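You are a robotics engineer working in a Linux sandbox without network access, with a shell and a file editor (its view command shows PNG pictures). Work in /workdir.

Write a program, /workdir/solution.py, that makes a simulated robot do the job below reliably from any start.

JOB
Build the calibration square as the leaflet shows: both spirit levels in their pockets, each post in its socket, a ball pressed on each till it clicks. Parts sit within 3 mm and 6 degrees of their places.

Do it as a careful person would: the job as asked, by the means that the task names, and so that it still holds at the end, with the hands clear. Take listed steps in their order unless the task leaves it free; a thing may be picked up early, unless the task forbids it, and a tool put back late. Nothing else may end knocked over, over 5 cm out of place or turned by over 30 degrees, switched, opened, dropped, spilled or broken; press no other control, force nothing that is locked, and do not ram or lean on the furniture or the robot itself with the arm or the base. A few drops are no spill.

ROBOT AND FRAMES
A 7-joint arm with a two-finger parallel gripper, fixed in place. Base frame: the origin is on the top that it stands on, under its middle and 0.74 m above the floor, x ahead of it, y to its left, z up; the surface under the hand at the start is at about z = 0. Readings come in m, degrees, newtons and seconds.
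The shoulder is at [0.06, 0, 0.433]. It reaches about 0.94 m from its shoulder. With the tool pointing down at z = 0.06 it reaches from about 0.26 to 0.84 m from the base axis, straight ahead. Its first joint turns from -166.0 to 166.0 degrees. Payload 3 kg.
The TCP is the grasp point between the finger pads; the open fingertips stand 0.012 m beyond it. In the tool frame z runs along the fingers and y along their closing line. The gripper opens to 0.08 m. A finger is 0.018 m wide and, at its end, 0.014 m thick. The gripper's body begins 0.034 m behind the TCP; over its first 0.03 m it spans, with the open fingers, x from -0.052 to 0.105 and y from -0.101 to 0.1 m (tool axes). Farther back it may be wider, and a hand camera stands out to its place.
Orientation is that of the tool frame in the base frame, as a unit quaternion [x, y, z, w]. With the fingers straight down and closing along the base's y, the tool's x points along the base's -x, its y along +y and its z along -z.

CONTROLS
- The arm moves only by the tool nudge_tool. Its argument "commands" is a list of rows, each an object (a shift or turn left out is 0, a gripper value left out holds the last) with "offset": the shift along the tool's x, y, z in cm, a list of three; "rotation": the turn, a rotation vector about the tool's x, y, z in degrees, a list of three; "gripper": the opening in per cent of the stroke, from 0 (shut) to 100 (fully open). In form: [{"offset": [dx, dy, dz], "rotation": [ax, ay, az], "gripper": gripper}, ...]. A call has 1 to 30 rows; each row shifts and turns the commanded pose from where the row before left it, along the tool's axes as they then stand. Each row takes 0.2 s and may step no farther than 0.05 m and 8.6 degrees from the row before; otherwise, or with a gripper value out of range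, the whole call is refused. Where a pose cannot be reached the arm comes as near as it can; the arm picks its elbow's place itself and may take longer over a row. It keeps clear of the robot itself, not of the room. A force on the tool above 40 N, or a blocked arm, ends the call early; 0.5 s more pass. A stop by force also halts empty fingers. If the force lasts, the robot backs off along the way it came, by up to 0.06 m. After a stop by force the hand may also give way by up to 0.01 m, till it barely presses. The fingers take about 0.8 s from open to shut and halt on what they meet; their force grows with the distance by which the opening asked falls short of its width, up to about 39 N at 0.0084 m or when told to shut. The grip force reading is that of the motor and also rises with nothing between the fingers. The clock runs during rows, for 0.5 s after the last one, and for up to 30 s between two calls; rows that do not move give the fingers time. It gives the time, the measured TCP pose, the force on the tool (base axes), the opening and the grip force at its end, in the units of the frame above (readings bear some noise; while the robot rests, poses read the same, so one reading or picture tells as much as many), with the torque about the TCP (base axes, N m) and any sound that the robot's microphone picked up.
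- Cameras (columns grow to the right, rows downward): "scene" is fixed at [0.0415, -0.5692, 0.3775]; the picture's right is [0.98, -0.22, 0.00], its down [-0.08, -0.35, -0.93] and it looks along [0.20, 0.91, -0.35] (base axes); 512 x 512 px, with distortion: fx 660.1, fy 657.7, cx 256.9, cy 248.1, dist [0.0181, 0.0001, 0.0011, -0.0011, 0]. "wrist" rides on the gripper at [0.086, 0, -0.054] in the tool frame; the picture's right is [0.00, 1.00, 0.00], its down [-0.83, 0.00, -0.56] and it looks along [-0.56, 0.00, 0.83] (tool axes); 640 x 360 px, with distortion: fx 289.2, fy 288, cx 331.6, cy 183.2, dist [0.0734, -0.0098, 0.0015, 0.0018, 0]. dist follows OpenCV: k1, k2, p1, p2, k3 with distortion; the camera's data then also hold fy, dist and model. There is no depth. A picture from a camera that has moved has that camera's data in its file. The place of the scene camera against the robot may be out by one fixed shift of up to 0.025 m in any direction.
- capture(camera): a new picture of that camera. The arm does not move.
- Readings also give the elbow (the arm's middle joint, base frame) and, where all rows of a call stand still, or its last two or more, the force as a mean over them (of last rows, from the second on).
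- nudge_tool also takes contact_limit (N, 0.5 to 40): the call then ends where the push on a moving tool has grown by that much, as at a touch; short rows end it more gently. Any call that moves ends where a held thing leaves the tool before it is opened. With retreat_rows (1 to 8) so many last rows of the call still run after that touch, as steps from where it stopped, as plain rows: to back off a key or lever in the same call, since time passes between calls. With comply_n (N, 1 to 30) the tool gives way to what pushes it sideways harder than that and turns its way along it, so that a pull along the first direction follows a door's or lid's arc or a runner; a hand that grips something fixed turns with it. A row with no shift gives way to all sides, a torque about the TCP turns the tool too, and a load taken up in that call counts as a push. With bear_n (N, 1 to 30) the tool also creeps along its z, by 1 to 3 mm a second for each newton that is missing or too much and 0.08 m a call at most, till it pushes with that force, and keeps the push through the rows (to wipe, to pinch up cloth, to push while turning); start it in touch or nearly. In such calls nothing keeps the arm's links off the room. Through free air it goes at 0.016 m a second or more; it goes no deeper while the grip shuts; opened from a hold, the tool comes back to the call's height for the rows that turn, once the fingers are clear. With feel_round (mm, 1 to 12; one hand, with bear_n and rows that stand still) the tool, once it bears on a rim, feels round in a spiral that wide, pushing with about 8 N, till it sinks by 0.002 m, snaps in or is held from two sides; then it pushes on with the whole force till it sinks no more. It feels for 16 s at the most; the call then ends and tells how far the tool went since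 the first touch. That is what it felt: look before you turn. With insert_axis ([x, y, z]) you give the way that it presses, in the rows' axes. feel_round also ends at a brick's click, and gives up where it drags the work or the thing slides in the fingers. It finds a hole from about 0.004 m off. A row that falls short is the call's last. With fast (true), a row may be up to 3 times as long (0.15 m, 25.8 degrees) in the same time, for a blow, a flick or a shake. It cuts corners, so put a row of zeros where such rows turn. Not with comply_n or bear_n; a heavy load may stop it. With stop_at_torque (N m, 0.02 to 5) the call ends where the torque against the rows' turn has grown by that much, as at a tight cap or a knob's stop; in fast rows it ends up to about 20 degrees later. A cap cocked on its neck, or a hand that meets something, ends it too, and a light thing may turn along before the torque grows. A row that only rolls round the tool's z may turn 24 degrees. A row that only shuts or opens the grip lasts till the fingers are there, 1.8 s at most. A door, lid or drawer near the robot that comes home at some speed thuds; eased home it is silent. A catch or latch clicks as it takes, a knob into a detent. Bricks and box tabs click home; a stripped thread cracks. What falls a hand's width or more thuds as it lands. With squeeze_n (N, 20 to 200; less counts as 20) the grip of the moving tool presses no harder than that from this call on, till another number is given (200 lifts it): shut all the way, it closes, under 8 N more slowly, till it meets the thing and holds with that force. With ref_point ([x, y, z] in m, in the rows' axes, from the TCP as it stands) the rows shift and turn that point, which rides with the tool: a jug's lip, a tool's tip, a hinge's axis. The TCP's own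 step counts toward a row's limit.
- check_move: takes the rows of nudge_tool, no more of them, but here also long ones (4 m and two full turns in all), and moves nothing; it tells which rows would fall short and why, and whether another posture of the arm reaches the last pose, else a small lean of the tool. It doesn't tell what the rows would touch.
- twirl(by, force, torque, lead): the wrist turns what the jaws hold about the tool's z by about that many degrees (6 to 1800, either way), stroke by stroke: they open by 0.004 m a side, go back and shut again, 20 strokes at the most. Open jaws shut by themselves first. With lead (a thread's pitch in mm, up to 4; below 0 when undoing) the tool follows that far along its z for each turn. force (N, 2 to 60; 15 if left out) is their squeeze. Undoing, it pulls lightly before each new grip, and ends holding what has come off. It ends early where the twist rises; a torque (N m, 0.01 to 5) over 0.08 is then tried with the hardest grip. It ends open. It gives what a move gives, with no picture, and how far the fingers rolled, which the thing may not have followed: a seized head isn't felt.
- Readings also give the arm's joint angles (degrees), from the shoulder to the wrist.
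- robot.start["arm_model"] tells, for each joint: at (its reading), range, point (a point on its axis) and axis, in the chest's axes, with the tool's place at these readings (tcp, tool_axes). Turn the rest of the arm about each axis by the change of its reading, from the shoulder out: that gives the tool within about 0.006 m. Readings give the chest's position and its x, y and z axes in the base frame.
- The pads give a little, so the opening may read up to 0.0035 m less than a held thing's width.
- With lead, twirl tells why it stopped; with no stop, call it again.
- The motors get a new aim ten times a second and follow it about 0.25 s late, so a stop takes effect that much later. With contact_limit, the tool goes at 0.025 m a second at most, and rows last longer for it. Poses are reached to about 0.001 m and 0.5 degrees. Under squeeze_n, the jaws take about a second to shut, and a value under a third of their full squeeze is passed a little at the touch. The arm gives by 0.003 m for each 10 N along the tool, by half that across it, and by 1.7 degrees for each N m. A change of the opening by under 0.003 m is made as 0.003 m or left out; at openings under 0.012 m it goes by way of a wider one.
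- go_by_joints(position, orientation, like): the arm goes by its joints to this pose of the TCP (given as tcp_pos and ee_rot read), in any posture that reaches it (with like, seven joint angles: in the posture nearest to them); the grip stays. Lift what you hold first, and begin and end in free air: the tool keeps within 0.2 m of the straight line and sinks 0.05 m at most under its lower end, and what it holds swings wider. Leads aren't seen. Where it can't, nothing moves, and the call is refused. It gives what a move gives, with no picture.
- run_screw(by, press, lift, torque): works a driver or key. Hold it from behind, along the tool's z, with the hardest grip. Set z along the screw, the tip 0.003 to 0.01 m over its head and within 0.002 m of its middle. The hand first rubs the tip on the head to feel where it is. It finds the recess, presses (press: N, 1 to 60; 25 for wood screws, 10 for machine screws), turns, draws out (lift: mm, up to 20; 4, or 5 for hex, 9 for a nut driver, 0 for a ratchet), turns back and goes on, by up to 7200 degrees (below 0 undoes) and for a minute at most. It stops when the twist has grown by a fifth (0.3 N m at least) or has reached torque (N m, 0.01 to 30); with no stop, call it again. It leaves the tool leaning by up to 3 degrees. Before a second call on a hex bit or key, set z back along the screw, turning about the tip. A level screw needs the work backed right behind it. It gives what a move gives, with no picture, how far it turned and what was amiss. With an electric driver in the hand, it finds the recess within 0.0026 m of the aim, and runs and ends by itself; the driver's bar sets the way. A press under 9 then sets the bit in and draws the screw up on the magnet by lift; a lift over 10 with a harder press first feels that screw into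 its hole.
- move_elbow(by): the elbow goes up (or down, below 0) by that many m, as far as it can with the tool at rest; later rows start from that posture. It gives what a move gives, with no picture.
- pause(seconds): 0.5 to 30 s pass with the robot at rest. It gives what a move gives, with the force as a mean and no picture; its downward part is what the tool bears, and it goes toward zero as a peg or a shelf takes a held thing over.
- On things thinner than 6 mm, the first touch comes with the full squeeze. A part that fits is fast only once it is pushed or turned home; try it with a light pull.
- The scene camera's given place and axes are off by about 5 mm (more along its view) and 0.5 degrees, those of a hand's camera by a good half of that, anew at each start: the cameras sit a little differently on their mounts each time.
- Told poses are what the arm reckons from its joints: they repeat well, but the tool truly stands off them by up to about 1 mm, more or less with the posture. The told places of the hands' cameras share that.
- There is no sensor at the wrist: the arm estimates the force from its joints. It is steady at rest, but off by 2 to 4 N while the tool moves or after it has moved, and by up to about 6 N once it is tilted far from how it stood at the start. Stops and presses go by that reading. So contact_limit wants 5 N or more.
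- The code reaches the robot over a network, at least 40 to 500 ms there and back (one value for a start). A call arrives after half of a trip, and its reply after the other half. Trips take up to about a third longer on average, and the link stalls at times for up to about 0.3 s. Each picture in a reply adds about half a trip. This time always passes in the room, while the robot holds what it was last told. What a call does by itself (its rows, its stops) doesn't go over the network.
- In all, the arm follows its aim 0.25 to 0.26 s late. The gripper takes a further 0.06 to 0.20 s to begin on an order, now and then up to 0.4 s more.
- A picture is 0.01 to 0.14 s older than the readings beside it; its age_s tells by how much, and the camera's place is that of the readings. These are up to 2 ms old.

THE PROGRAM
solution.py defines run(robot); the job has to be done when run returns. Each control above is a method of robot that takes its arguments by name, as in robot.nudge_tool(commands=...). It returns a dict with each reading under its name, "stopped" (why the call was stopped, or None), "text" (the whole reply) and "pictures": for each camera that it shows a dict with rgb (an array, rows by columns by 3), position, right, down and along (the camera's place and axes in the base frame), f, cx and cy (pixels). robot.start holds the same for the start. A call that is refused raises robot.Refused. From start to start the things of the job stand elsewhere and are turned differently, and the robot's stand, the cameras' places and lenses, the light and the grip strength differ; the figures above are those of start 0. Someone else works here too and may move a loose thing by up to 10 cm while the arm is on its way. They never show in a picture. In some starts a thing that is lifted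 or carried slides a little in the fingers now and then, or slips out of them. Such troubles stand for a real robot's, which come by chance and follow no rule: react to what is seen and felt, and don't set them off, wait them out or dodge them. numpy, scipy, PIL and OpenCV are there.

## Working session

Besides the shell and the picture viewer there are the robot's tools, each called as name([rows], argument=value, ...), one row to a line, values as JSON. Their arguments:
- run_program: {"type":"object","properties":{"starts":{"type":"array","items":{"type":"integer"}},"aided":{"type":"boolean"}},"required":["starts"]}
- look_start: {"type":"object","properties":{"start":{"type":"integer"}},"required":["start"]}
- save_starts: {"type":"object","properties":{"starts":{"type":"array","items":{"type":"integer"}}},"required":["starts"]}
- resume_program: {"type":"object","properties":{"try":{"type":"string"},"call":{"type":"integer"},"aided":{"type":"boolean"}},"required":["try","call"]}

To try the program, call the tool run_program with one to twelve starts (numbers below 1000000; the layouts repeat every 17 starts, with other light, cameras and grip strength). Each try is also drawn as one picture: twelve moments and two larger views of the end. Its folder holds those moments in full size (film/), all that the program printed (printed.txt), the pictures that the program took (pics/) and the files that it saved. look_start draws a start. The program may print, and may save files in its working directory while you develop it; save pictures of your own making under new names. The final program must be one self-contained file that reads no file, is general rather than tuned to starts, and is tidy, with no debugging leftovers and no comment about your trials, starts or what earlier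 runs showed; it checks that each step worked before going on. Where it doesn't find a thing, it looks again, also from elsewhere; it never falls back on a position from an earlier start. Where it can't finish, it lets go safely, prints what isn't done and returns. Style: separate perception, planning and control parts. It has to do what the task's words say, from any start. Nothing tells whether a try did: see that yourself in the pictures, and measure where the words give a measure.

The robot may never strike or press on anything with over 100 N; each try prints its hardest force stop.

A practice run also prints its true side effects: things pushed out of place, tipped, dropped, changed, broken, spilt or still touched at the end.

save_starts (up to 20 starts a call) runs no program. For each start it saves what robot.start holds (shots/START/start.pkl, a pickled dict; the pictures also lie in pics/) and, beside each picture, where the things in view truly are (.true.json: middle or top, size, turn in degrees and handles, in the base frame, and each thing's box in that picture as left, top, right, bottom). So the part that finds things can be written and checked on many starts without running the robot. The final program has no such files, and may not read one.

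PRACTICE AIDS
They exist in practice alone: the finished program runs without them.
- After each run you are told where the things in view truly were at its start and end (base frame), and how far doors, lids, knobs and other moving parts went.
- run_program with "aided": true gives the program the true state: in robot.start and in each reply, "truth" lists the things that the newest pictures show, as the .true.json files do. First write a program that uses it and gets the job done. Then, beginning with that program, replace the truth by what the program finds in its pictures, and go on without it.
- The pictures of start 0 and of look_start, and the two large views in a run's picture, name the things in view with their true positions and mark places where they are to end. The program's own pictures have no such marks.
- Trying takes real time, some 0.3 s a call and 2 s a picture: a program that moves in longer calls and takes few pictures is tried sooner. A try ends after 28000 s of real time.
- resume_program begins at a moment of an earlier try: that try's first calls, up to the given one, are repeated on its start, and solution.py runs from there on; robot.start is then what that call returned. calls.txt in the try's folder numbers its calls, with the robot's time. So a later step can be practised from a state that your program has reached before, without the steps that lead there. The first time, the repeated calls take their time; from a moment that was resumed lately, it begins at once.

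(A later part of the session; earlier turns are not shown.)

```bash
cd /workdir/dev; cat src/30_finding.py src/32_parts.py
```

```text
# ----- Finding the large things -----

def ground_grid(centre, reach, cell, z):
    steps = np.arange(-round(reach / cell), round(reach / cell) + 1) * cell
    return np.stack(np.broadcast_arrays(centre[0] + steps[:, None], centre[1] + steps, z), axis=-1)


def sharpness(eye, points):
    """How finely a camera at `eye` sees the table at these points: 1 from 0.3 m straight above."""
    way = eye - points
    return 0.09 * way[..., 2] / np.linalg.norm(way, axis=-1) ** 3


def mosaic(views, picture_of, grid, blockers, treat=lambda flat: flat):
    """The views' pictures laid out on a level grid and averaged, and how well each cell was seen."""
    total, weights = 0.0, 1e-6
    for view in views:
        coarse = grid[::4, ::4]
        seen = view.sees(coarse.reshape(-1, 3), blockers).reshape(coarse.shape[:2])
        weight = (cv2.erode(seen.astype(np.uint8), np.ones((2, 2))) * sharpness(view.eye, coarse)).astype(np.float32)
        weight = np.kron(weight, np.ones((4, 4), np.float32))[:len(grid), :len(grid)]
        total = total + weight * treat(sample(picture_of(view), view.project(grid)))
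        weights = weights + weight
    return total / weights, weights


def best_placement(evidence, weights, grid, footprint):
    """The flat pose at which a footprint holds the most evidence and the band round it the least, and that lead."""
    evidence = np.where(weights > 0.02, evidence, 0.3).astype(np.float32)
    cell = grid[1, 0, 0] - grid[0, 0, 0]
    patch = ground_grid((0, 0), np.linalg.norm(footprint.corners(), axis=2).max() + 0.02, cell, 0.005)
    best = (None, 0.0)
    for yaw in np.radians(np.arange(0, 360, 4)):
        gap = footprint.at(flat_pose(0, 0, 0, yaw)).distance(patch.reshape(-1, 3)).reshape(patch.shape[:2])
        inside, band = gap == 0, (gap > 0.005) & (gap < 0.018)
        lead = cv2.filter2D(evidence, -1, (inside / inside.sum() - band / band.sum()).astype(np.float32))
        if lead.max() > best[1]:
            best = (flat_pose(*grid.reshape(-1, 3)[lead.argmax(), :2], 0, yaw), lead.max())
    return best


def find_frame(world, views):
    """Finds the dark L, and with its sockets the camera's true place on its mount."""
    grid, blockers = ground_grid((0.3, 0), 0.8, 0.004, BAR_TOP), world.tall_solids()
    darkness, weights = mosaic(views, lambda view: np.clip(np.log(0.9 * WHITE / (view.shade("light") + 1)), 0, 1), grid, blockers)
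    guess, lead = best_placement(darkness, weights, grid, FRAME_BARS)
    if lead < 0.3:
        return
    mount = views[0].mount.copy()
    bars = [Outline(corners, "dark") for corners in FRAME_BARS.corners()]
    rough = fit_outlines(views, bars, guess, [0.01, 0.01, 0, 0, 0, 0.05], blockers, (8, 6, 4), calibrate=True)
    fit = fit_outlines(views, world.frame.outlines, rough.pose, [0.005, 0.005, 0.0005, 0, 0, 0.03], blockers, (4, 3, 2, 2), calibrate=True)
    if fit.support > 0.55:
        world.frame.pose = fit.pose
    else:
        views[0].mount[:] = mount


def find_boards(world, views):
    """Finds the two wooden boards and tells them apart by their sizes."""
    grid, blockers = ground_grid(world.frame.pose[:3, 3], 0.8, 0.004, 0.014), STAND + world.solids(world.post_board, world.ball_board)
    wood, weights = mosaic(views, lambda view: view.mask("wood"), grid, world.tall_solids())
    boards, footprint = (world.post_board, world.ball_board), Boxes([pose()], [(0.105, 0.023, 0.01)])
    for board in boards:
        board.pose = None
    for _ in boards:
        guess, lead = best_placement(wood, weights, grid, footprint)
        if lead < 0.45:
            return
        wood[footprint.at(guess).distance(grid.reshape(-1, 3)).reshape(wood.shape) < 0.015] = 0
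        fits = {board: fit_outlines(views, board.outlines, guess, [0.01, 0.01, 0, 0, 0, 0.05], blockers, (8, 6, 4, 3, 2))
                for board in boards if board.pose is None}
        board = max(fits, key=lambda option: fits[option].support)
        if fits[board].support > 0.4:
            board.pose = fits[board].pose


def meeting_points(eye_a, rays_a, eye_b, rays_b):
    """Where pairs of rays come nearest to each other, and by how much they miss; without end if nearly parallel."""
    cosine, apart = (rays_a * rays_b).sum(-1), eye_b - eye_a
    along_a, along_b, sine2 = rays_a @ apart, rays_b @ apart, np.maximum(1 - cosine ** 2, 1e-9)
    near_a = eye_a + rays_a * ((along_a - cosine * along_b) / sine2)[..., None]
    near_b = eye_b + rays_b * ((cosine * along_a - along_b) / sine2)[..., None]
    return (near_a + near_b) / 2, np.where(sine2 > 0.12 ** 2, np.linalg.norm(near_a - near_b, axis=-1), np.inf)


def raised_features(views):
    """The places of features that two views share and that stand well above the table: mostly the leaflet's print."""
    sift, features, found = cv2.SIFT_create(1200), [], [np.zeros((0, 3))]
    for view in views:
        keys, descriptors = sift.detectAndCompute(np.clip(view.shade("light"), 0, 255).astype(np.uint8), None)
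        if len(keys) > 2:
            features.append((view.eye, view.rays([key.pt for key in keys]), descriptors))
    for (eye_a, rays_a, marks_a), (eye_b, rays_b, marks_b) in combinations(features, 2):
        pairs = np.array([(best.queryIdx, best.trainIdx) for best, second in cv2.BFMatcher().knnMatch(marks_a, marks_b, 2)
                          if best.distance < 0.8 * second.distance], int).reshape(-1, 2)
        points, miss = meeting_points(eye_a, rays_a[pairs[:, 0]], eye_b, rays_b[pairs[:, 1]])
        found.append(points[(miss < 0.002) & (points[:, 2] > 0.04) & (points[:, 2] < 0.27)])
    return np.vstack(found)


def find_leaflet(world, views):
    """Finds the sloping plane of the print, then slides the page along it till its edges fit."""
    points, frame = raised_features(views), world.frame.pose[:3, 3]
    points = points[(STAND.distance(points) > 0.02) & (np.linalg.norm(points - frame, axis=1) < 0.8)]
    best = (np.zeros(len(points), bool), 0.0, 0.0)
    for yaw in np.radians(np.arange(0, 360, 1.0)):
        foot = points @ flat_pose(0, 0, 0, yaw)[:3, 1] - points[:, 2] / np.tan(LEAFLET_SLOPE)
        together = np.abs(foot - foot[::max(1, len(foot) // 80), None]) < 0.005
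        if together.size and together.sum(1).max() > best[0].sum():
            on_page = together[together.sum(1).argmax()]
            best = (on_page, yaw, foot[on_page].mean())
    on_page, yaw, foot = best
    if on_page.sum() < 25:
        return
    plane = flat_pose(0, 0, 0, yaw) @ pose((0, foot, 0))
    low, high = np.percentile(points[on_page] @ plane[:3, 0], (3, 97))
    room = max(0.0, (LEAFLET_WIDTH - (high - low)) / 2)
    fits = [fit_outlines(views, world.leaflet.outlines, plane @ pose(((low + high) / 2 + along, 0, 0)),
                         [0.008, 0.004, 0, 0, 0, 0.03], STAND, (7, 4, 2), axes=plane[:3, :3])
            for along in np.arange(-room, room + 0.006, 0.012)]
    fit = max(fits, key=lambda option: option.support)
    if fit.support > 0.5:
        world.leaflet.pose = fit.pose


# ----- Finding the parts -----

WELL_SEEN = 0.55
BALL_LIKE = 0.4


def occluders(world, part=None):
    """What may hide a part: all other solids, shrunk so that they do not hide what merely touches them."""
    return STAND + world.solids(part).grown(-0.001)


def best_views(views, point, blockers, count=6):
    """The views that show a point from nearest by."""
    showing = [view for view in views if view.sees(point[None], blockers, border=8)[0]]
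    return sorted(showing, key=lambda view: np.linalg.norm(view.eye - point))[:count]


def resting_pose(world, part, T):
    """The nearest pose in which a post or a level can rest, and how far it may be from that; T if there is none."""
    x, y, z = T[:3, 3]
    floor, lean = world.floor_under(T[None, :3, 3])[0], lean_of(T)
    if part.kind == "post" and lean < np.radians(8):
        heights = np.array([SPIGOT, POST_BOARD_TOP, SOCKET_TOP])
        return pose((x, y, heights[np.abs(heights - z).argmin()])), [0.004, 0.004, 0.001, 0.012, 0.012, 0]
    if part.kind == "post" and abs(lean - np.pi / 2) < np.radians(5) and abs(z - floor - POST_RADIUS) < 0.004:
        return pose_along((x, y, floor + POST_RADIUS), T[:3, 2] * (1, 1, 0)), [0.004, 0.004, 0.001, 0.01, 0.01, 0.1]
    if part.kind == "level" and abs(T[2, 0]) < 0.1 and abs(z - floor - LEVEL_HALF[2]) < 0.004:
        roll = np.round(np.arctan2(T[2, 1], T[2, 2]) / (np.pi / 2)) * np.pi / 2
        return flat_pose(x, y, floor + LEVEL_HALF[2], yaw_of(T)) @ pose(turn=roll * EX), [0.004, 0.004, 0.001, 0, 0, 0.1]
    return T, [0.003, 0.003, 0.003, 0.1, 0.1, 0.1]


def blob_rays(view, colour):
    """The rays through the middles of the patches of one colour."""
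    _, _, stats, middles = cv2.connectedComponentsWithStats(view.mask(colour).astype(np.uint8))
    middles = middles[1:][stats[1:, cv2.CC_STAT_AREA] >= 8]
    return view.rays(middles) if len(middles) else np.zeros((0, 3))


def coloured_spots(views, colour, blockers):
    """Places near the table that show a colour in two views or more, those seen most often first."""
    rays, points = [(view.eye, blob_rays(view, colour)) for view in views], [np.zeros((0, 3))]
    for (eye_a, rays_a), (eye_b, rays_b) in combinations(rays, 2):
        meeting, miss = meeting_points(eye_a, rays_a[:, None], eye_b, rays_b[None])
        points.append(meeting[(miss < 0.008) & (meeting[..., 2] > -0.008) & (meeting[..., 2] < 0.15)])
    points, spots = np.vstack(points), []
    points = points[blockers.distance(points) > 0.008]
    while len(points) and len(spots) < 5:
        close = np.linalg.norm(points[:, None] - points, axis=2) < 0.014
        group = close[close.sum(1).argmax()]
        spots.append(np.median(points[group], axis=0))
        points = points[~group]
    return spots


def colour_fill(views, part, poses, blockers):
    """For each pose, the share of the part's core that shows its colour."""
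    ends = (-0.018 * EX, 0.018 * EX) if part.kind == "level" else (0.002 * UP, (POST_LENGTH[part.colour] - 0.002) * UP)
    core = np.array([apply(T, np.linspace(*ends, 12)) for T in poses])
    hits = seen = 0.0
    for view in views:
        shown = view.sees(core.reshape(-1, 3), blockers).reshape(core.shape[:2])
        hits = hits + (shown * sample(view.mask(part.colour), view.project(core))).sum(1)
        seen = seen + shown.sum(1)
    return hits / (seen + 1)


def fit_coloured(world, part, views, guess, reaches=(6, 4, 2.5, 2)):
    """The pose of a level or a post near `guess`; no support unless the outline is filled with its colour."""
    start, spread = resting_pose(world, part, guess)
    fit = fit_outlines(views, part.outlines[:1], start, spread, occluders(world, part), reaches)
    return fit if colour_fill(views, part, [fit.pose], occluders(world, part))[0] > 0.55 else Fit(guess, 0.0, 0.0)


def likely_poses(world, part, spot):
    """Sets of poses that a level or a post with its middle near `spot` may have, the likeliest set first."""
    level_axes = circle(1.0, 0, count=72)[:36]
    floor = world.floor_under(spot[None])[0]
    if part.kind == "level":
        along = pose(turn=-np.pi / 2 * EY)
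        yield [pose_along((*spot[:2], floor + LEVEL_HALF[2]), axis) @ along for axis in level_axes]
    else:
        along = pose(-POST_LENGTH[part.colour] / 2 * UP)
        holes = [apply(world.frame.pose, (*socket, SOCKET_TOP)) for socket in SOCKETS.values()]
        if world.post_board.pose is not None:
            holes += [apply(world.post_board.pose, (x, 0, POST_BOARD_TOP)) for x in BOARD_STATIONS]
        yield [pose(min(holes, key=lambda hole: np.linalg.norm(hole - spot)))]
        yield [pose_along((*spot[:2], floor + POST_RADIUS), axis) @ along for axis in level_axes]
    yield [pose_along(spot, axis) @ along for axis in directions(1200)[:600]]


def fit_at_spot(world, part, views, spot):
    """The best fit of a level or a post whose middle is near `spot`."""
    blockers, best = occluders(world, part), Fit(None, 0.0, 0.0)
    for handicap, poses in zip((0, 0.08, 0.16), likely_poses(world, part, spot)):
        fill = colour_fill(views, part, poses, blockers)
        if fill.max() > 0.4 and best.support < 0.75:
            fit = fit_coloured(world, part, views, poses[fill.argmax()], (8, 6, 4, 2.5, 2))
            best = fit if fit.support - handicap > best.support else best
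    if part.kind == "post" and best.support and lean_of(best.pose) > np.radians(45):
        ends = (best.pose, best.pose @ pose(POST_LENGTH[part.colour] * UP, np.pi * EY))
        best = best._replace(pose=max(ends, key=lambda T: steel_contrast(views, part, T, blockers)))
    return best


def steel_contrast(views, post, T, blockers):
    """The mean contrast along the outlines of a post's spigot and pin, which tells its two ends apart."""
    contrasts = [edge_offsets(view, shade, view.project(apply(T, points)), normals, 1.0)[1] for view in views
                 for shade, _, points, normals in list(visible_contours(view, post.outlines, T, blockers))[1:] if len(points)]
    return np.minimum(np.concatenate(contrasts), 4 * EDGE_CONTRAST).mean() if contrasts else 0.0


def edge_directions(flat):
    """The edges of a laid-out picture as complex numbers whose angle is twice their direction."""
    flat = cv2.GaussianBlur(np.log(flat + 8), (0, 0), 0.6)
    slope = cv2.Sobel(flat, -1, 1, 0, scale=1 / 8) + 1j * cv2.Sobel(flat, -1, 0, 1, scale=1 / 8)
    return (slope ** 2 / (np.abs(slope) + 1e-6) / (np.abs(slope) + 0.025)).mean(2)


def round_spots(world, views):
    """Places on the table and on the boards that are ringed by edges as a ball is, the roundest first."""
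    cell, spots = 0.002, []
    patch = ground_grid((0, 0), 0.02, cell, 0)
    offset = patch[..., 1] + 1j * patch[..., 0]
    ring = np.exp(-((np.abs(offset) - BALL_RADIUS - 0.0005) / 0.002) ** 2)
    kernel = ring * np.exp(2j * np.angle(offset)) / ring.sum()
    for place, reach, floor in ((world.frame, 0.8, 0.0), (world.ball_board, 0.12, BALL_BOARD_TOP), (world.post_board, 0.12, POST_BOARD_TOP)):
        if place.pose is not None:
            grid = ground_grid(place.pose[:3, 3], reach, cell, floor + BALL_HEIGHT)
            edges, weights = mosaic(views, lambda view: view.rgb, grid, world.tall_solids(), edge_directions)
            roundness = sum(cv2.filter2D(take(edges).astype(np.float32), -1, take(kernel).astype(np.float32)) for take in (np.real, np.imag))
            peaks = (roundness == cv2.dilate(roundness, np.ones((7, 7)))) & (roundness > 0.1) & (weights > 0.1)
            points = grid[peaks]
            free = (world.floor_under(points) == floor) & (world.solids(world.ball_board, world.post_board).distance(points) > 0.004)
            spots += zip(roundness[peaks][free], points[free])
    return [spot for _, spot in sorted(spots, key=lambda item: -item[0])[:40]]


def across_sight(view, centres):
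    """For each centre: the ray to it, and two unit vectors across that ray."""
    ray = unit(centres - view.eye)[:, None]
    right = unit(np.cross(ray, UP + 1e-6 * EX))
    return ray, right, np.cross(right, ray)


def ball_shading(view, centres, blockers):
    """How well the picture round each centre matches a grey ball lit from above, over its own soft shadow."""
    u, v = ground_grid((0, 0), 1.8, 0.2, 0).reshape(-1, 3).T[:2]
    u, v = u[np.hypot(u, v) < 1.85], v[np.hypot(u, v) < 1.85]
    ray, right, above = across_sight(view, centres)
    across = u[:, None] * right + v[:, None] * above
    height = across[..., 2] - ray[..., 2] * np.sqrt(np.maximum(1 - u * u - v * v, 0))
    to_floor = across - ray * (across[..., 2:] + BALL_HEIGHT / BALL_RADIUS) / np.minimum(ray[..., 2:], -0.1)
    inside = np.clip((1.08 - np.hypot(u, v)) / 0.16, 0, 1)
    expected = inside * (0.71 + 0.36 * height) + (1 - inside) * (1 - 1.1 / (to_floor ** 2).sum(2) ** 2)
    points = centres[:, None] + BALL_RADIUS * across
    rgb = sample(view.rgb, view.project(points))
    light = rgb.mean(2)
    usual = np.percentile(light[:, inside == 1], 70, axis=1, keepdims=True)
    black, grey = light < 0.4 * usual, (np.ptp(rgb, axis=2) < 0.17 * light + 4) & (rgb[..., 1] < 1.05 * light + 2)
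    middle = len(centres) // 2
    behind = centres[middle] + 0.9 * BALL_RADIUS * to_floor[middle]
    shown = view.sees(points[middle], blockers) & ((inside == 1) | ~blockers.hide(view.eye, behind))
    weight = shown * (grey | (inside == 1)) * ~black + 1e-9
    a, b = (values - np.average(values, 1, weight, keepdims=True) for values in (light, expected))
    match = (weight * a * b).sum(1) / np.sqrt((weight * (a * a + (0.025 * usual) ** 2)).sum(1) * (weight * b * b).sum(1) + 1e-9)
    plain = (grey | black)[:, inside == 1].mean(1) - np.maximum(black[:, inside == 1].mean(1) - 0.35, 0)
    return match * plain ** 2 * (usual[:, 0] > 0.25 * WHITE)


def ball_rim(view, centres, blockers):
    """For each centre, how much of a ball's outline round it lies on a sharp edge."""
    _, right, above = across_sight(view, centres)
    ring = circle(BALL_RADIUS, 0, count=64)
    points = centres[:, None] + ring[:, :1] * right + ring[:, 1:2] * above
    pixels = view.project(points)
    outward = unit(pixels - pixels.mean(1, keepdims=True))
    step = sum(weight * sample(view.rgb, pixels + offset * outward) for offset, weight in ((-3, -0.5), (-1, 1.5), (1, -1.5), (3, 0.5)))
    contrast = np.sqrt((step.reshape(len(centres), -1, 4, 3).mean(2) ** 2).mean(2))
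    shown = view.sees(points[len(centres) // 2], blockers).reshape(-1, 4).all(1)
    return np.clip(contrast / EDGE_CONTRAST - 0.4, 0, 1) @ shown / max(shown.sum(), len(shown) / 2)


def fit_ball(world, ball, views, guess):
    """Where a ball rests near `guess`, by its shading and its rim. The support is how much more it is like a ball there than beside."""
    blockers, centre = occluders(world, ball), guess[:3, 3]

    def mean(measure, centres):
        scores = [measure(view, centres.reshape(-1, 3), blockers) for view in views]
        return np.average(scores, 0, [sharpness(view.eye, centre) for view in views]).reshape(centres.shape[:-1])

    centres = ground_grid(centre, 0.008, 0.0005, centre[2])
    shading = zoom(mean(ball_shading, centres[::4, ::4]), len(centres) / len(centres[::4]), order=1)
    centre = centres.reshape(-1, 3)[(shading + mean(ball_rim, centres)).argmax()]
    around = np.insert(circle(0.011, centre[2], centre[:2], 16), 8, centre, axis=0)
    likeness = (mean(ball_shading, around) + mean(ball_rim, around)) / 2
    return Fit(shifted(guess, centre - guess[:3, 3]), likeness[8] - max(0.0, np.delete(likeness, 8).max()) / 2, 1.0)


def collar_pose(world, ball, views, T):
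    """T turned so that the ball's collar lies where the views show black. A ball that shows none stands on it."""
    centre, blockers = T[:3, 3], occluders(world, ball)
    axes = [UP] + [axis for axis in directions(900) if axis[2] < 0.45]
    collar = np.vstack([circle(0.0025, -BALL_HEIGHT, count=6), circle(0.0048, -BALL_HEIGHT, count=12), circle(0.005, -0.009, count=12)])
    points = np.array([apply(pose_along(centre, axis), collar) for axis in axes])
    score = np.zeros(len(axes))
    for view in views:
        ray = unit(centre - view.eye)
        depth = (points - centre) @ ray
        off_ball = np.linalg.norm(points - centre - depth[..., None] * ray, axis=2) > BALL_RADIUS + 0.0004
        shown = view.sees(points.reshape(-1, 3), blockers).reshape(depth.shape) & ((depth < 0) | off_ball)
        usual = np.percentile(sample(view.shade("light"), view.project(centre + 0.008 * directions(40))), 70)
        blackness = np.clip((0.5 - sample(view.shade("light"), view.project(points)) / usual) / 0.15, -1, 1)
        score += (shown * blackness).mean(1) * sharpness(view.eye, centre)
    score[0] = max(score[0], 0) + 0.12 * sum(sharpness(view.eye, centre) for view in views)
    return pose_along(centre, axes[score.argmax()])


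def bubble_pose(world, level, views, T):
    """T rolled about the level's length so that z leaves the face with the bubble, or else the face seen least."""
    blockers, options = occluders(world, level), [T @ pose(turn=k * np.pi / 2 * EX) for k in (0, 1, -1, 2)]
    marks = np.array([(x, y, LEVEL_HALF[2]) for x in (0, -0.013, 0.013) for y in (-0.0012, 0.0012)])
    scores = []
    for option in options:
        points, score = apply(option, marks), 0.0
        for view in views:
            facing = unit(view.eye - points[0]) @ option[:3, 2]
            if facing > 0.3 and view.sees(points, blockers).all():
                rgb = sample(view.rgb, view.project(points))
                paleness = rgb[:, 2] / (rgb[:, 1] + 1)
                score += (paleness[:2].mean() - paleness[2:].mean() - 0.08) * facing * sharpness(view.eye, points[0])
        scores.append(score)
    return options[int(np.argmax(scores))]


def fit_part(world, part, views, guess):
    """The pose of a part near `guess`, with the side that it turns up."""
    if part.kind != "ball":
        fit = fit_coloured(world, part, views, guess)
        return fit._replace(pose=bubble_pose(world, part, views, fit.pose)) if part.kind == "level" else fit
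    if part.place is not None:
        return fit_outlines(views, part.outlines[:1], guess, [0.002] * 3 + [0] * 3, occluders(world, part), (4, 2.5, 2))
    fit = fit_ball(world, part, views, guess)
    return fit._replace(pose=collar_pose(world, part, views, fit.pose))


def find_coloured(world, part, views):
    blockers, fits = occluders(world, part), []
    for spot in coloured_spots(views, part.colour, blockers.grown(-0.008) + world.tall_solids()):
        showing = best_views(views, spot, blockers)
        if len(showing) >= 2 and not any(fit.support > 0.75 for fit in fits):
            fits.append(fit_at_spot(world, part, showing, spot))
    fits = [fit for fit in fits if fit.support > WELL_SEEN]
    if fits:
        T = max(fits, key=lambda fit: fit.support).pose
        part.pose = bubble_pose(world, part, best_views(views, T[:3, 3], blockers), T) if part.kind == "level" else T


def find_balls(world, wanted, views):
    found = []
    for spot in round_spots(world, views):
        showing = best_views(views, spot, occluders(world), 4)
        if len(showing) >= 2 and within_reach(spot[None])[0]:
            found.append((fit_ball(world, wanted[0], showing, pose(spot)), showing))
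    for fit, showing in sorted(found, key=lambda item: -item[0].support):
        vacant = world.solids(world.ball_board, world.post_board).distance(fit.pose[None, :3, 3])[0] > 0.005
        if wanted and vacant and fit.support > BALL_LIKE:
            ball = wanted.pop(0)
            ball.pose = collar_pose(world, ball, showing, fit.pose)


def within_reach(points):
    """Whether these places on the table are neither too far for the arm nor well under its stand."""
    covered = Boxes(STAND.poses[:1], STAND.halves[:1] + (-0.03, -0.03, 1)).distance(points) == 0
    return (np.linalg.norm(points - SHOULDER, axis=1) < 1.02) & ~covered
```

```bash
cd /workdir/dev; cat src/34_tracking.py src/40_planning.py src/42_looking.py
```

```text
# ----- Keeping the world up to date -----

def refit(world, thing, views):
    """A known thing's fit to the views near its pose, or None if they show too little of it."""
    blockers = occluders(world, thing)
    showing = best_views(views, thing.middle, blockers, 4 if thing in world.parts else 12)
    if sum(sharpness(view.eye, thing.middle) for view in showing) < 0.5:
        return None
    if thing in world.parts:
        return fit_part(world, thing, showing, thing.pose)
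    return fit_outlines(views if thing is world.frame else showing, thing.outlines, flat_pose(*thing.pose[:2, 3], 0, yaw_of(thing.pose)),
                        [0.004, 0.004, 0.0003, 0, 0, 0.03], blockers, (5, 3, 2), calibrate=thing is world.frame and len(showing) > 3)


def check_thing(world, thing, views):
    """Refines a thing's pose from the views that show it; forgets the pose if they show that it is not there."""
    fit = refit(world, thing, views)
    if fit is None:
        return
    if fit.support > {"ball": BALL_LIKE, "level": 0.65, "post": 0.65}.get(thing.kind, 0.4):
        thing.pose = fit.pose
    else:
        thing.forget()


def update_world(world, views):
    """Checks the known things against fresh views and looks in them for the others."""
    if world.frame.pose is not None:
        check_thing(world, world.frame, views)
    if world.frame.pose is None:
        find_frame(world, views)
        if world.frame.pose is None:
            return
        for place in world.places:
            for part in place.parts:
                part.pose = place.pose if part.place is place else part.pose
    if world.leaflet.pose is None:
        find_leaflet(world, views)
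    for thing in [world.post_board, world.ball_board] + world.parts:
        if thing.pose is not None:
            check_thing(world, thing, views)
        if thing.place is not None and not is_seated(thing, thing.place):
            thing.place = None
    if world.post_board.pose is None or world.ball_board.pose is None:
        find_boards(world, views)
    for part in sorted(world.levels + list(world.posts.values()), key=lambda part: -POST_LENGTH.get(part.colour, 0)):
        if part in world.missing:
            find_coloured(world, part, views)
    lost_balls = [ball for ball in world.balls if ball in world.missing]
    if lost_balls:
        find_balls(world, lost_balls, views)


def is_seated(part, place):
    """Whether a part lies at its place as closely as the pictures can tell."""
    if place.holder.pose is None:
        return False
    axis = 0 if part.kind == "level" else 2
    askew = np.arccos(min(1.0, abs(part.pose[:3, axis] @ place.pose[:3, axis])))
    return gap_between(part.pose, place.pose) < 0.003 and max(askew, lean_of(part.pose)) < np.radians(6)


def gone_from_view(world, view):
    """The things that this view plainly does not show where they were."""
    fits = [(thing, refit(world, thing, [view])) for thing in world.things if thing.pose is not None and thing is not world.leaflet]
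    return [thing for thing, fit in fits if fit is not None and fit.support < 0.2 and fit.seen > 0.5]


def track(world, thing, views):
    """A finer fit of the thing that the hand is nearing, to the views from its way. It keeps its spin about its own axis."""
    start, blockers = thing.pose, occluders(world, thing)
    if thing.kind == "ball":
        rough = fit_ball(world, thing, views[:2], start)
        fine = fit_outlines(views[1:], thing.outlines[:1], rough.pose, [0.001] * 3 + [0] * 3, blockers, (4, 2.5, 2)) if views[1:] else rough
        return rough._replace(pose=fine.pose)
    flat = thing not in world.parts or (thing.kind == "level" and np.abs(start[2, 1:3]).max() > 0.999)
    turns = [0, 0, 0.05] if flat else [0.015, 0.015, 0] if lean_of(start) < np.radians(8) else [0.03, 0.03, 0.05]
    return fit_outlines(views, thing.outlines[:1] if thing in world.parts else thing.outlines, start,
                        [0.003, 0.003, 0.001] + turns, blockers, (7, 4, 2.5, 2))


def lies_as_thought(world, part, views):
    """Whether these near views agree on which side a ball or a level turns up. If not, the part's pose is put right."""
    if part.kind == "post":
        return True
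    seen = (collar_pose if part.kind == "ball" else bubble_pose)(world, part, views, part.pose)
    agree = seen[:3, 2] @ part.pose[:3, 2] > np.cos(np.radians(15))
    part.pose = part.pose if agree else seen
    return agree


def fit_hold(view, hold):
    """How a part now sits between the fingers, and the support for that. It may have slid down or turned about the closing line."""
    part, start, axes = hold.part, view.tool @ hold.offset, view.tool[:3, :3]
    outlines = part.outlines if part.kind == "ball" else part.outlines[:1]
    fit = fit_outlines([view], outlines, start, [0.0004, 0.001, 0.0004, 0.02, 0.015, 0.02 * (part.kind == "level")], reaches=(7, 4, 2.5, 2), axes=axes)
    if fit.support < 0.5 or np.linalg.norm(((fit.pose - start)[:3, 3] @ axes)[::2]) > 0.001:
        ahead = unit(np.cross(axes[:, 1], -UP))
        slid = fit_outlines([view], outlines, start, [0.0005, 0.001, 0.004, 0.02, 0.08, 0], reaches=(16, 10, 6, 4, 2.5, 2),
                            axes=np.column_stack([ahead, axes[:, 1], np.cross(ahead, axes[:, 1])]))
        fit = slid if slid.support > fit.support - 0.05 else fit
    return fit._replace(pose=inverse(view.tool) @ fit.pose)


# =============================================================================================
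# Planning
# =============================================================================================

ROOMY = 0.03
JOINT_MARGIN = np.radians([4, 4, 4, 1.5, 4, 3, 8])
STRAIGHT_ELBOW = np.radians(27)


def elbow_up_posture(tools):
    """The joints that bring the tool near each pose with the arm in one upright plane."""
    wrist = tools[:, :3, 3] - WRIST_TO_TCP * tools[:, :3, 2] - SHOULDER
    heading = np.arctan2(wrist[:, 1], wrist[:, 0])
    lean = np.arctan2(tools[:, 0, 2] * np.cos(heading) + tools[:, 1, 2] * np.sin(heading), -tools[:, 2, 2])
    out = np.hypot(wrist[:, 0], wrist[:, 1]) - LINKS[6][0] * np.cos(lean)
    rise = wrist[:, 2] - LINKS[6][0] * np.sin(lean)
    crank, upper, fore = LINKS[3][0], LINKS[2][1], LINKS[4][1]
    a, b = np.hypot(upper, crank), np.hypot(fore, crank)
    span = np.clip(np.hypot(out, rise), 0.2, a + b - 0.004)
    joints = np.zeros((len(tools), 7))
    joints[:, 0] = heading
    joints[:, 1] = np.arctan2(out, rise) - np.arccos((a * a + span ** 2 - b * b) / (2 * a * span)) - np.arctan2(crank, upper)
    joints[:, 3] = np.pi - np.arccos((a * a + b * b - span ** 2) / (2 * a * b)) + STRAIGHT_ELBOW
    joints[:, 5] = np.pi - joints[:, 1] - joints[:, 3] - lean
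    rest = np.swapaxes(link_frames(joints)[:, -1, :3, :3], 1, 2) @ tools[:, :3, :3]
    roll, middle = np.arctan2(rest[:, 1, 0] - rest[:, 0, 1], rest[:, 0, 0] + rest[:, 1, 1]), JOINT_RANGE[6].mean()
    joints[:, 6] = (roll - middle + np.pi) % (2 * np.pi) - np.pi + middle
    return joints


def solve_joints(tools, near=None):
    """Joints for a stack of tool poses, and which of the poses they reach."""
    joints = elbow_up_posture(tools) if near is None else np.array(np.broadcast_to(near, (len(tools), 7)))
    low, high = JOINT_RANGE[:, 0] + JOINT_MARGIN, JOINT_RANGE[:, 1] - JOINT_MARGIN
    low[3] = STRAIGHT_ELBOW + np.radians(9)
    open_ = np.arange(len(tools))
    for _ in range(30):
        if not len(open_):
            break
        joints[open_] = np.clip(joints[open_], low, high)
        frames, goals = link_frames(joints[open_]), tools[open_]
        turn = Rotation.from_matrix(goals[:, :3, :3] @ np.swapaxes(frames[:, -1, :3, :3], 1, 2)).as_rotvec()
        error = np.hstack([goals[:, :3, 3] - frames[:, -1, :3, 3], 0.3 * turn])
        off = np.linalg.norm(error, axis=1) > 3e-4
        open_, frames, error = open_[off], frames[off], error[off]
        axes = frames[:, :7, :3, 2] * JOINT_SIGN[:, None]
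        effect = np.concatenate([np.cross(axes, frames[:, -1:, :3, 3] - frames[:, :7, :3, 3]), 0.3 * axes], axis=2)
        step = (effect @ np.linalg.solve(np.swapaxes(effect, 1, 2) @ effect + 5e-5 * np.eye(6), error[..., None]))[..., 0]
        joints[open_] += step * np.minimum(1, 0.3 / (np.abs(step).max(1, keepdims=True) + 1e-9))
    reached = np.ones(len(tools), bool)
    reached[open_] = False
    return joints, reached


def posture_cost(joints):
    """Grows as the arm stretches, twists out of its plane or nears a joint's end."""
    room = np.minimum(joints - JOINT_RANGE[:, 0], JOINT_RANGE[:, 1] - joints)
    cramped = np.maximum(0, 1 - room / np.radians([20, 15, 20, 8, 20, 15, 25])) ** 2
    stretched = np.maximum(0, 1 - (joints[..., 3] - STRAIGHT_ELBOW) / np.radians(35)) ** 2
    return 1.5 * cramped.sum(-1) + 3 * stretched + 0.6 * (joints[..., 2] ** 2 + joints[..., 4] ** 2)


def clearance(moving, fixed):
    """For each of a stack of box sets, a lower bound of its gap to the fixed boxes; ROOMY at most."""
    gaps = np.full(len(moving.poses), ROOMY)
    centres, radii = moving.poses[..., :3, 3], np.linalg.norm(moving.halves, axis=1)
    for T, half in zip(fixed.poses, fixed.halves):
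        outside = np.maximum(np.abs((centres - T[:3, 3]) @ T[:3, :3]) - half, 0)
        stack, box = np.nonzero((np.linalg.norm(outside, axis=-1) - radii < gaps[:, None]) & (gaps[:, None] > 0))
        if not len(stack):
            continue
        own = np.swapaxes(moving.poses[stack, box, :3, :3], 1, 2)
        other = np.broadcast_to(T[:3, :3].T, own.shape)
        apart = centres[stack, box] - T[:3, 3]
        axes = np.concatenate([own, other, unit(np.cross(own[:, :, None], other[:, None]).reshape(-1, 9, 3))], axis=1)
        gap = (np.abs(axes @ apart[..., None]) - np.abs(axes @ np.swapaxes(own, 1, 2)) @ moving.halves[box, :, None]
               - np.abs(axes @ T[:3, :3]) @ half[:, None])
        np.minimum.at(gaps, stack, gap.max((1, 2)))
    return gaps


def lowest(boxes):
    """The height of the lowest corner of a box set, or of each in a stack."""
    return (boxes.poses[..., 2, 3] - (np.abs(boxes.poses[..., 2, :3]) * boxes.halves).sum(-1)).min(-1)


def arm_clearance(joints, obstacles):
    frames = link_frames(joints)
    links = [boxes.at(frames[:, k]) for k, boxes in FOREARM.items()]
    arm = links[0] + links[1] + links[2]
    return np.minimum.reduce([clearance(arm, obstacles), lowest(arm), clearance(links[2], STAND) + 0.01])


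def body_clearance(joints, hand, obstacles):
    """The gap that arm and hand keep to the obstacles, the table and the robot's stand in each posture."""
    hand = hand.at(link_frames(joints)[:, -1])
    return np.minimum.reduce([clearance(hand, obstacles + STAND), lowest(hand), arm_clearance(joints, obstacles)])


def joint_line(start, end):
    """Closely spaced postures from one to another."""
    count = int(np.abs(end - start) @ [0.8, 0.8, 0.5, 0.6, 0.3, 0.3, 0.12] / 0.012) + 2
    return np.linspace(start, end, count)


def raised_posture(joints, height):
    """A posture with the tool at least this high, drawn toward mid reach where it has to be."""
    tool = link_frames(joints)[-1]
    rise = np.array([0, 0, max(0.0, height - tool[2, 3])])
    out = (tool[:3, 3] - SHOULDER) * (1, 1, 0)
    inward = 0.52 * unit(out) - out
    options, reached = solve_joints(np.array([shifted(tool, rise + share * inward) for share in (0, 0.15, 0.35, 0.6, 1)]), joints)
    return options[reached.argmax()] if reached.any() else joints


def plan_route(start, goal, hand, obstacles):
    """Postures to pass, each on a straight line in the joints from the last, or None. Low routes come first."""
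    ends = body_clearance(np.array([start, goal]), hand, obstacles)
    end_points = link_frames(np.array([start, goal]))[:, -1, :3, 3]

    def is_free(route):
        postures = np.vstack([joint_line(a, b) for a, b in zip([start] + route, route)])
        travel = np.linalg.norm(link_frames(postures)[:, -1, None, :3, 3] - end_points, axis=2)
        needed = np.minimum((ends - 0.002 + 0.12 * travel).min(1), 0.024)
        return (body_clearance(postures, hand, obstacles) >= needed).all()

    if is_free([goal]):
        return [goal]
    for height in (0.12, 0.16, 0.2, 0.25, 0.3, 0.36, 0.43, 0.5):
        leave, arrive = raised_posture(start, height), raised_posture(goal, height)
        middle = link_frames((leave + arrive) / 2)[-1]
        between = np.array([shifted(middle, (SHOULDER + radius * unit((middle[:3, 3] - SHOULDER) * (1, 1, 0)) - middle[:3, 3]) * (1, 1, 0))
                            for radius in (0.4, 0.55)])
        detours, reached = solve_joints(between, (leave + arrive) / 2)
        for route in [[arrive], [leave], [leave, arrive]] + [[leave, detour, arrive] for detour in detours[reached]]:
            if is_free(route + [goal]):
                return route + [goal]
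    return None


# ----- Where to look -----

UNSEEN_ROOM = Boxes.spanning(((-1.2, 1.2), (-1.2, 1.2), (0, 0.28)))
LOOKOUT_HEIGHT = 0.38
FULL_COVER = 1.2

Lookout = namedtuple("Lookout", "tool joints cover")


def obstacles(world):
    """What the arm has to keep clear of; till the tall leaflet is found, that is all the room near the table."""
    return world.solids() if world.leaflet.pose is not None else UNSEEN_ROOM


def hand_boxes(world, opening):
    return PALM + finger_boxes(opening) + (world.hold.body if world.hold else Boxes())


def panorama(tool):
    """Tool poses that turn the camera all round, high over the place where the tool is."""
    position = np.append(tool[:2, 3], max(tool[2, 3], LOOKOUT_HEIGHT))
    heading = np.arctan2(position[1], position[0] - SHOULDER[0])
    return [tool_pose(position, heading + np.radians(turn), np.radians(5)) for turn in (95, 180, 270, 360)]


def cover(view, points, blockers):
    """How much a view tells of each point on the table."""
    return view.sees(points, blockers, border=12) * np.minimum(sharpness(view.eye, points), 0.6 * FULL_COVER)


def lookouts(world, centre):
    """Free tool poses round `centre` from which to view the table, and their joints."""
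    reach, heights = (0.2, [LOOKOUT_HEIGHT]) if world.leaflet.pose is None else (0.42, [0.22, 0.34])
    spots = np.vstack([ground_grid(centre, reach, 0.1, z).reshape(-1, 3) for z in heights])
    radius = np.linalg.norm((spots - SHOULDER)[:, :2], axis=1)
    spots = spots[(np.linalg.norm((spots - centre)[:, :2], axis=1) < reach + 0.01) & (radius > 0.3) & (radius < 0.72)]
    if world.leaflet.pose is not None:
        spots = spots[apply(inverse(world.leaflet.pose), spots)[:, 1] < 0]
    tools = np.array([tool_pose(spot, np.radians(yaw), np.radians(12)) for spot in spots for yaw in range(0, 360, 60)])
    joints, reached = solve_joints(tools)
    free = reached & (body_clearance(joints, hand_boxes(world, STROKE), obstacles(world)) >= ROOMY) & (posture_cost(joints) < 1.5)
    return tools[free], joints[free]


def plan_looks(world, views, hints, joints, count):
    """The next few lookouts: those that add most to what the views tell of the places where things are likely."""
    centre = world.frame.pose[:3, 3] if world.frame.pose is not None else views[0].tool[:3, 3]
    known = np.array([thing.middle for thing in world.things if thing.pose is not None and thing is not world.leaflet] + [centre])
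    points = ground_grid(centre, 0.72, 0.04, 0.01).reshape(-1, 3)
    points = points[within_reach(points)]

    def nearness(anchors, width):
        return np.exp(-np.linalg.norm((points[:, None] - anchors)[..., :2], axis=2).min(1) ** 2 / (2 * width ** 2))

    interest = 0.3 * nearness(centre[None], 0.3) + nearness(known, 0.1) + (12 * nearness(np.array(hints), 0.08) if hints else 0)
    doubtful = [part.middle for part in world.parts if part.pose is not None and part.place is None and not hints]
    points, interest = np.vstack([points, *doubtful]), np.append(interest, np.full(len(doubtful), 12.0))
    if world.leaflet.pose is None:
        points, interest = np.vstack([points, circle(0.38, 0.13, centre[:2])]), np.append(interest, np.full(32, 10.0))
    points, interest = points[interest > 0.05], interest[interest > 0.05]
    blockers = world.tall_solids()
    covered = sum(cover(view, points, blockers) for view in views)
    options = [Lookout(tool, posture, cover(views[0].from_tool(tool), points, blockers)) for tool, posture in zip(*lookouts(world, centre))]
    eyes, chosen = [view.eye for view in views], []

    def worth(option):
        eye = (option.tool @ CAMERA_IN_TOOL)[:3, 3]
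        gain = interest @ (np.exp(-2 * covered / FULL_COVER) * (1 - np.exp(-2 * option.cover / FULL_COVER)))
        return gain * min(1.0, np.linalg.norm(eyes - eye, axis=1).min() / 0.08) / (1 + 0.04 * np.abs(option.joints - joints).sum())

    while options and len(chosen) < count:
        chosen.append(max(options, key=worth))
        covered, joints = covered + chosen[-1].cover, chosen[-1].joints
        eyes.append((chosen[-1].tool @ CAMERA_IN_TOOL)[:3, 3])
    return chosen
```

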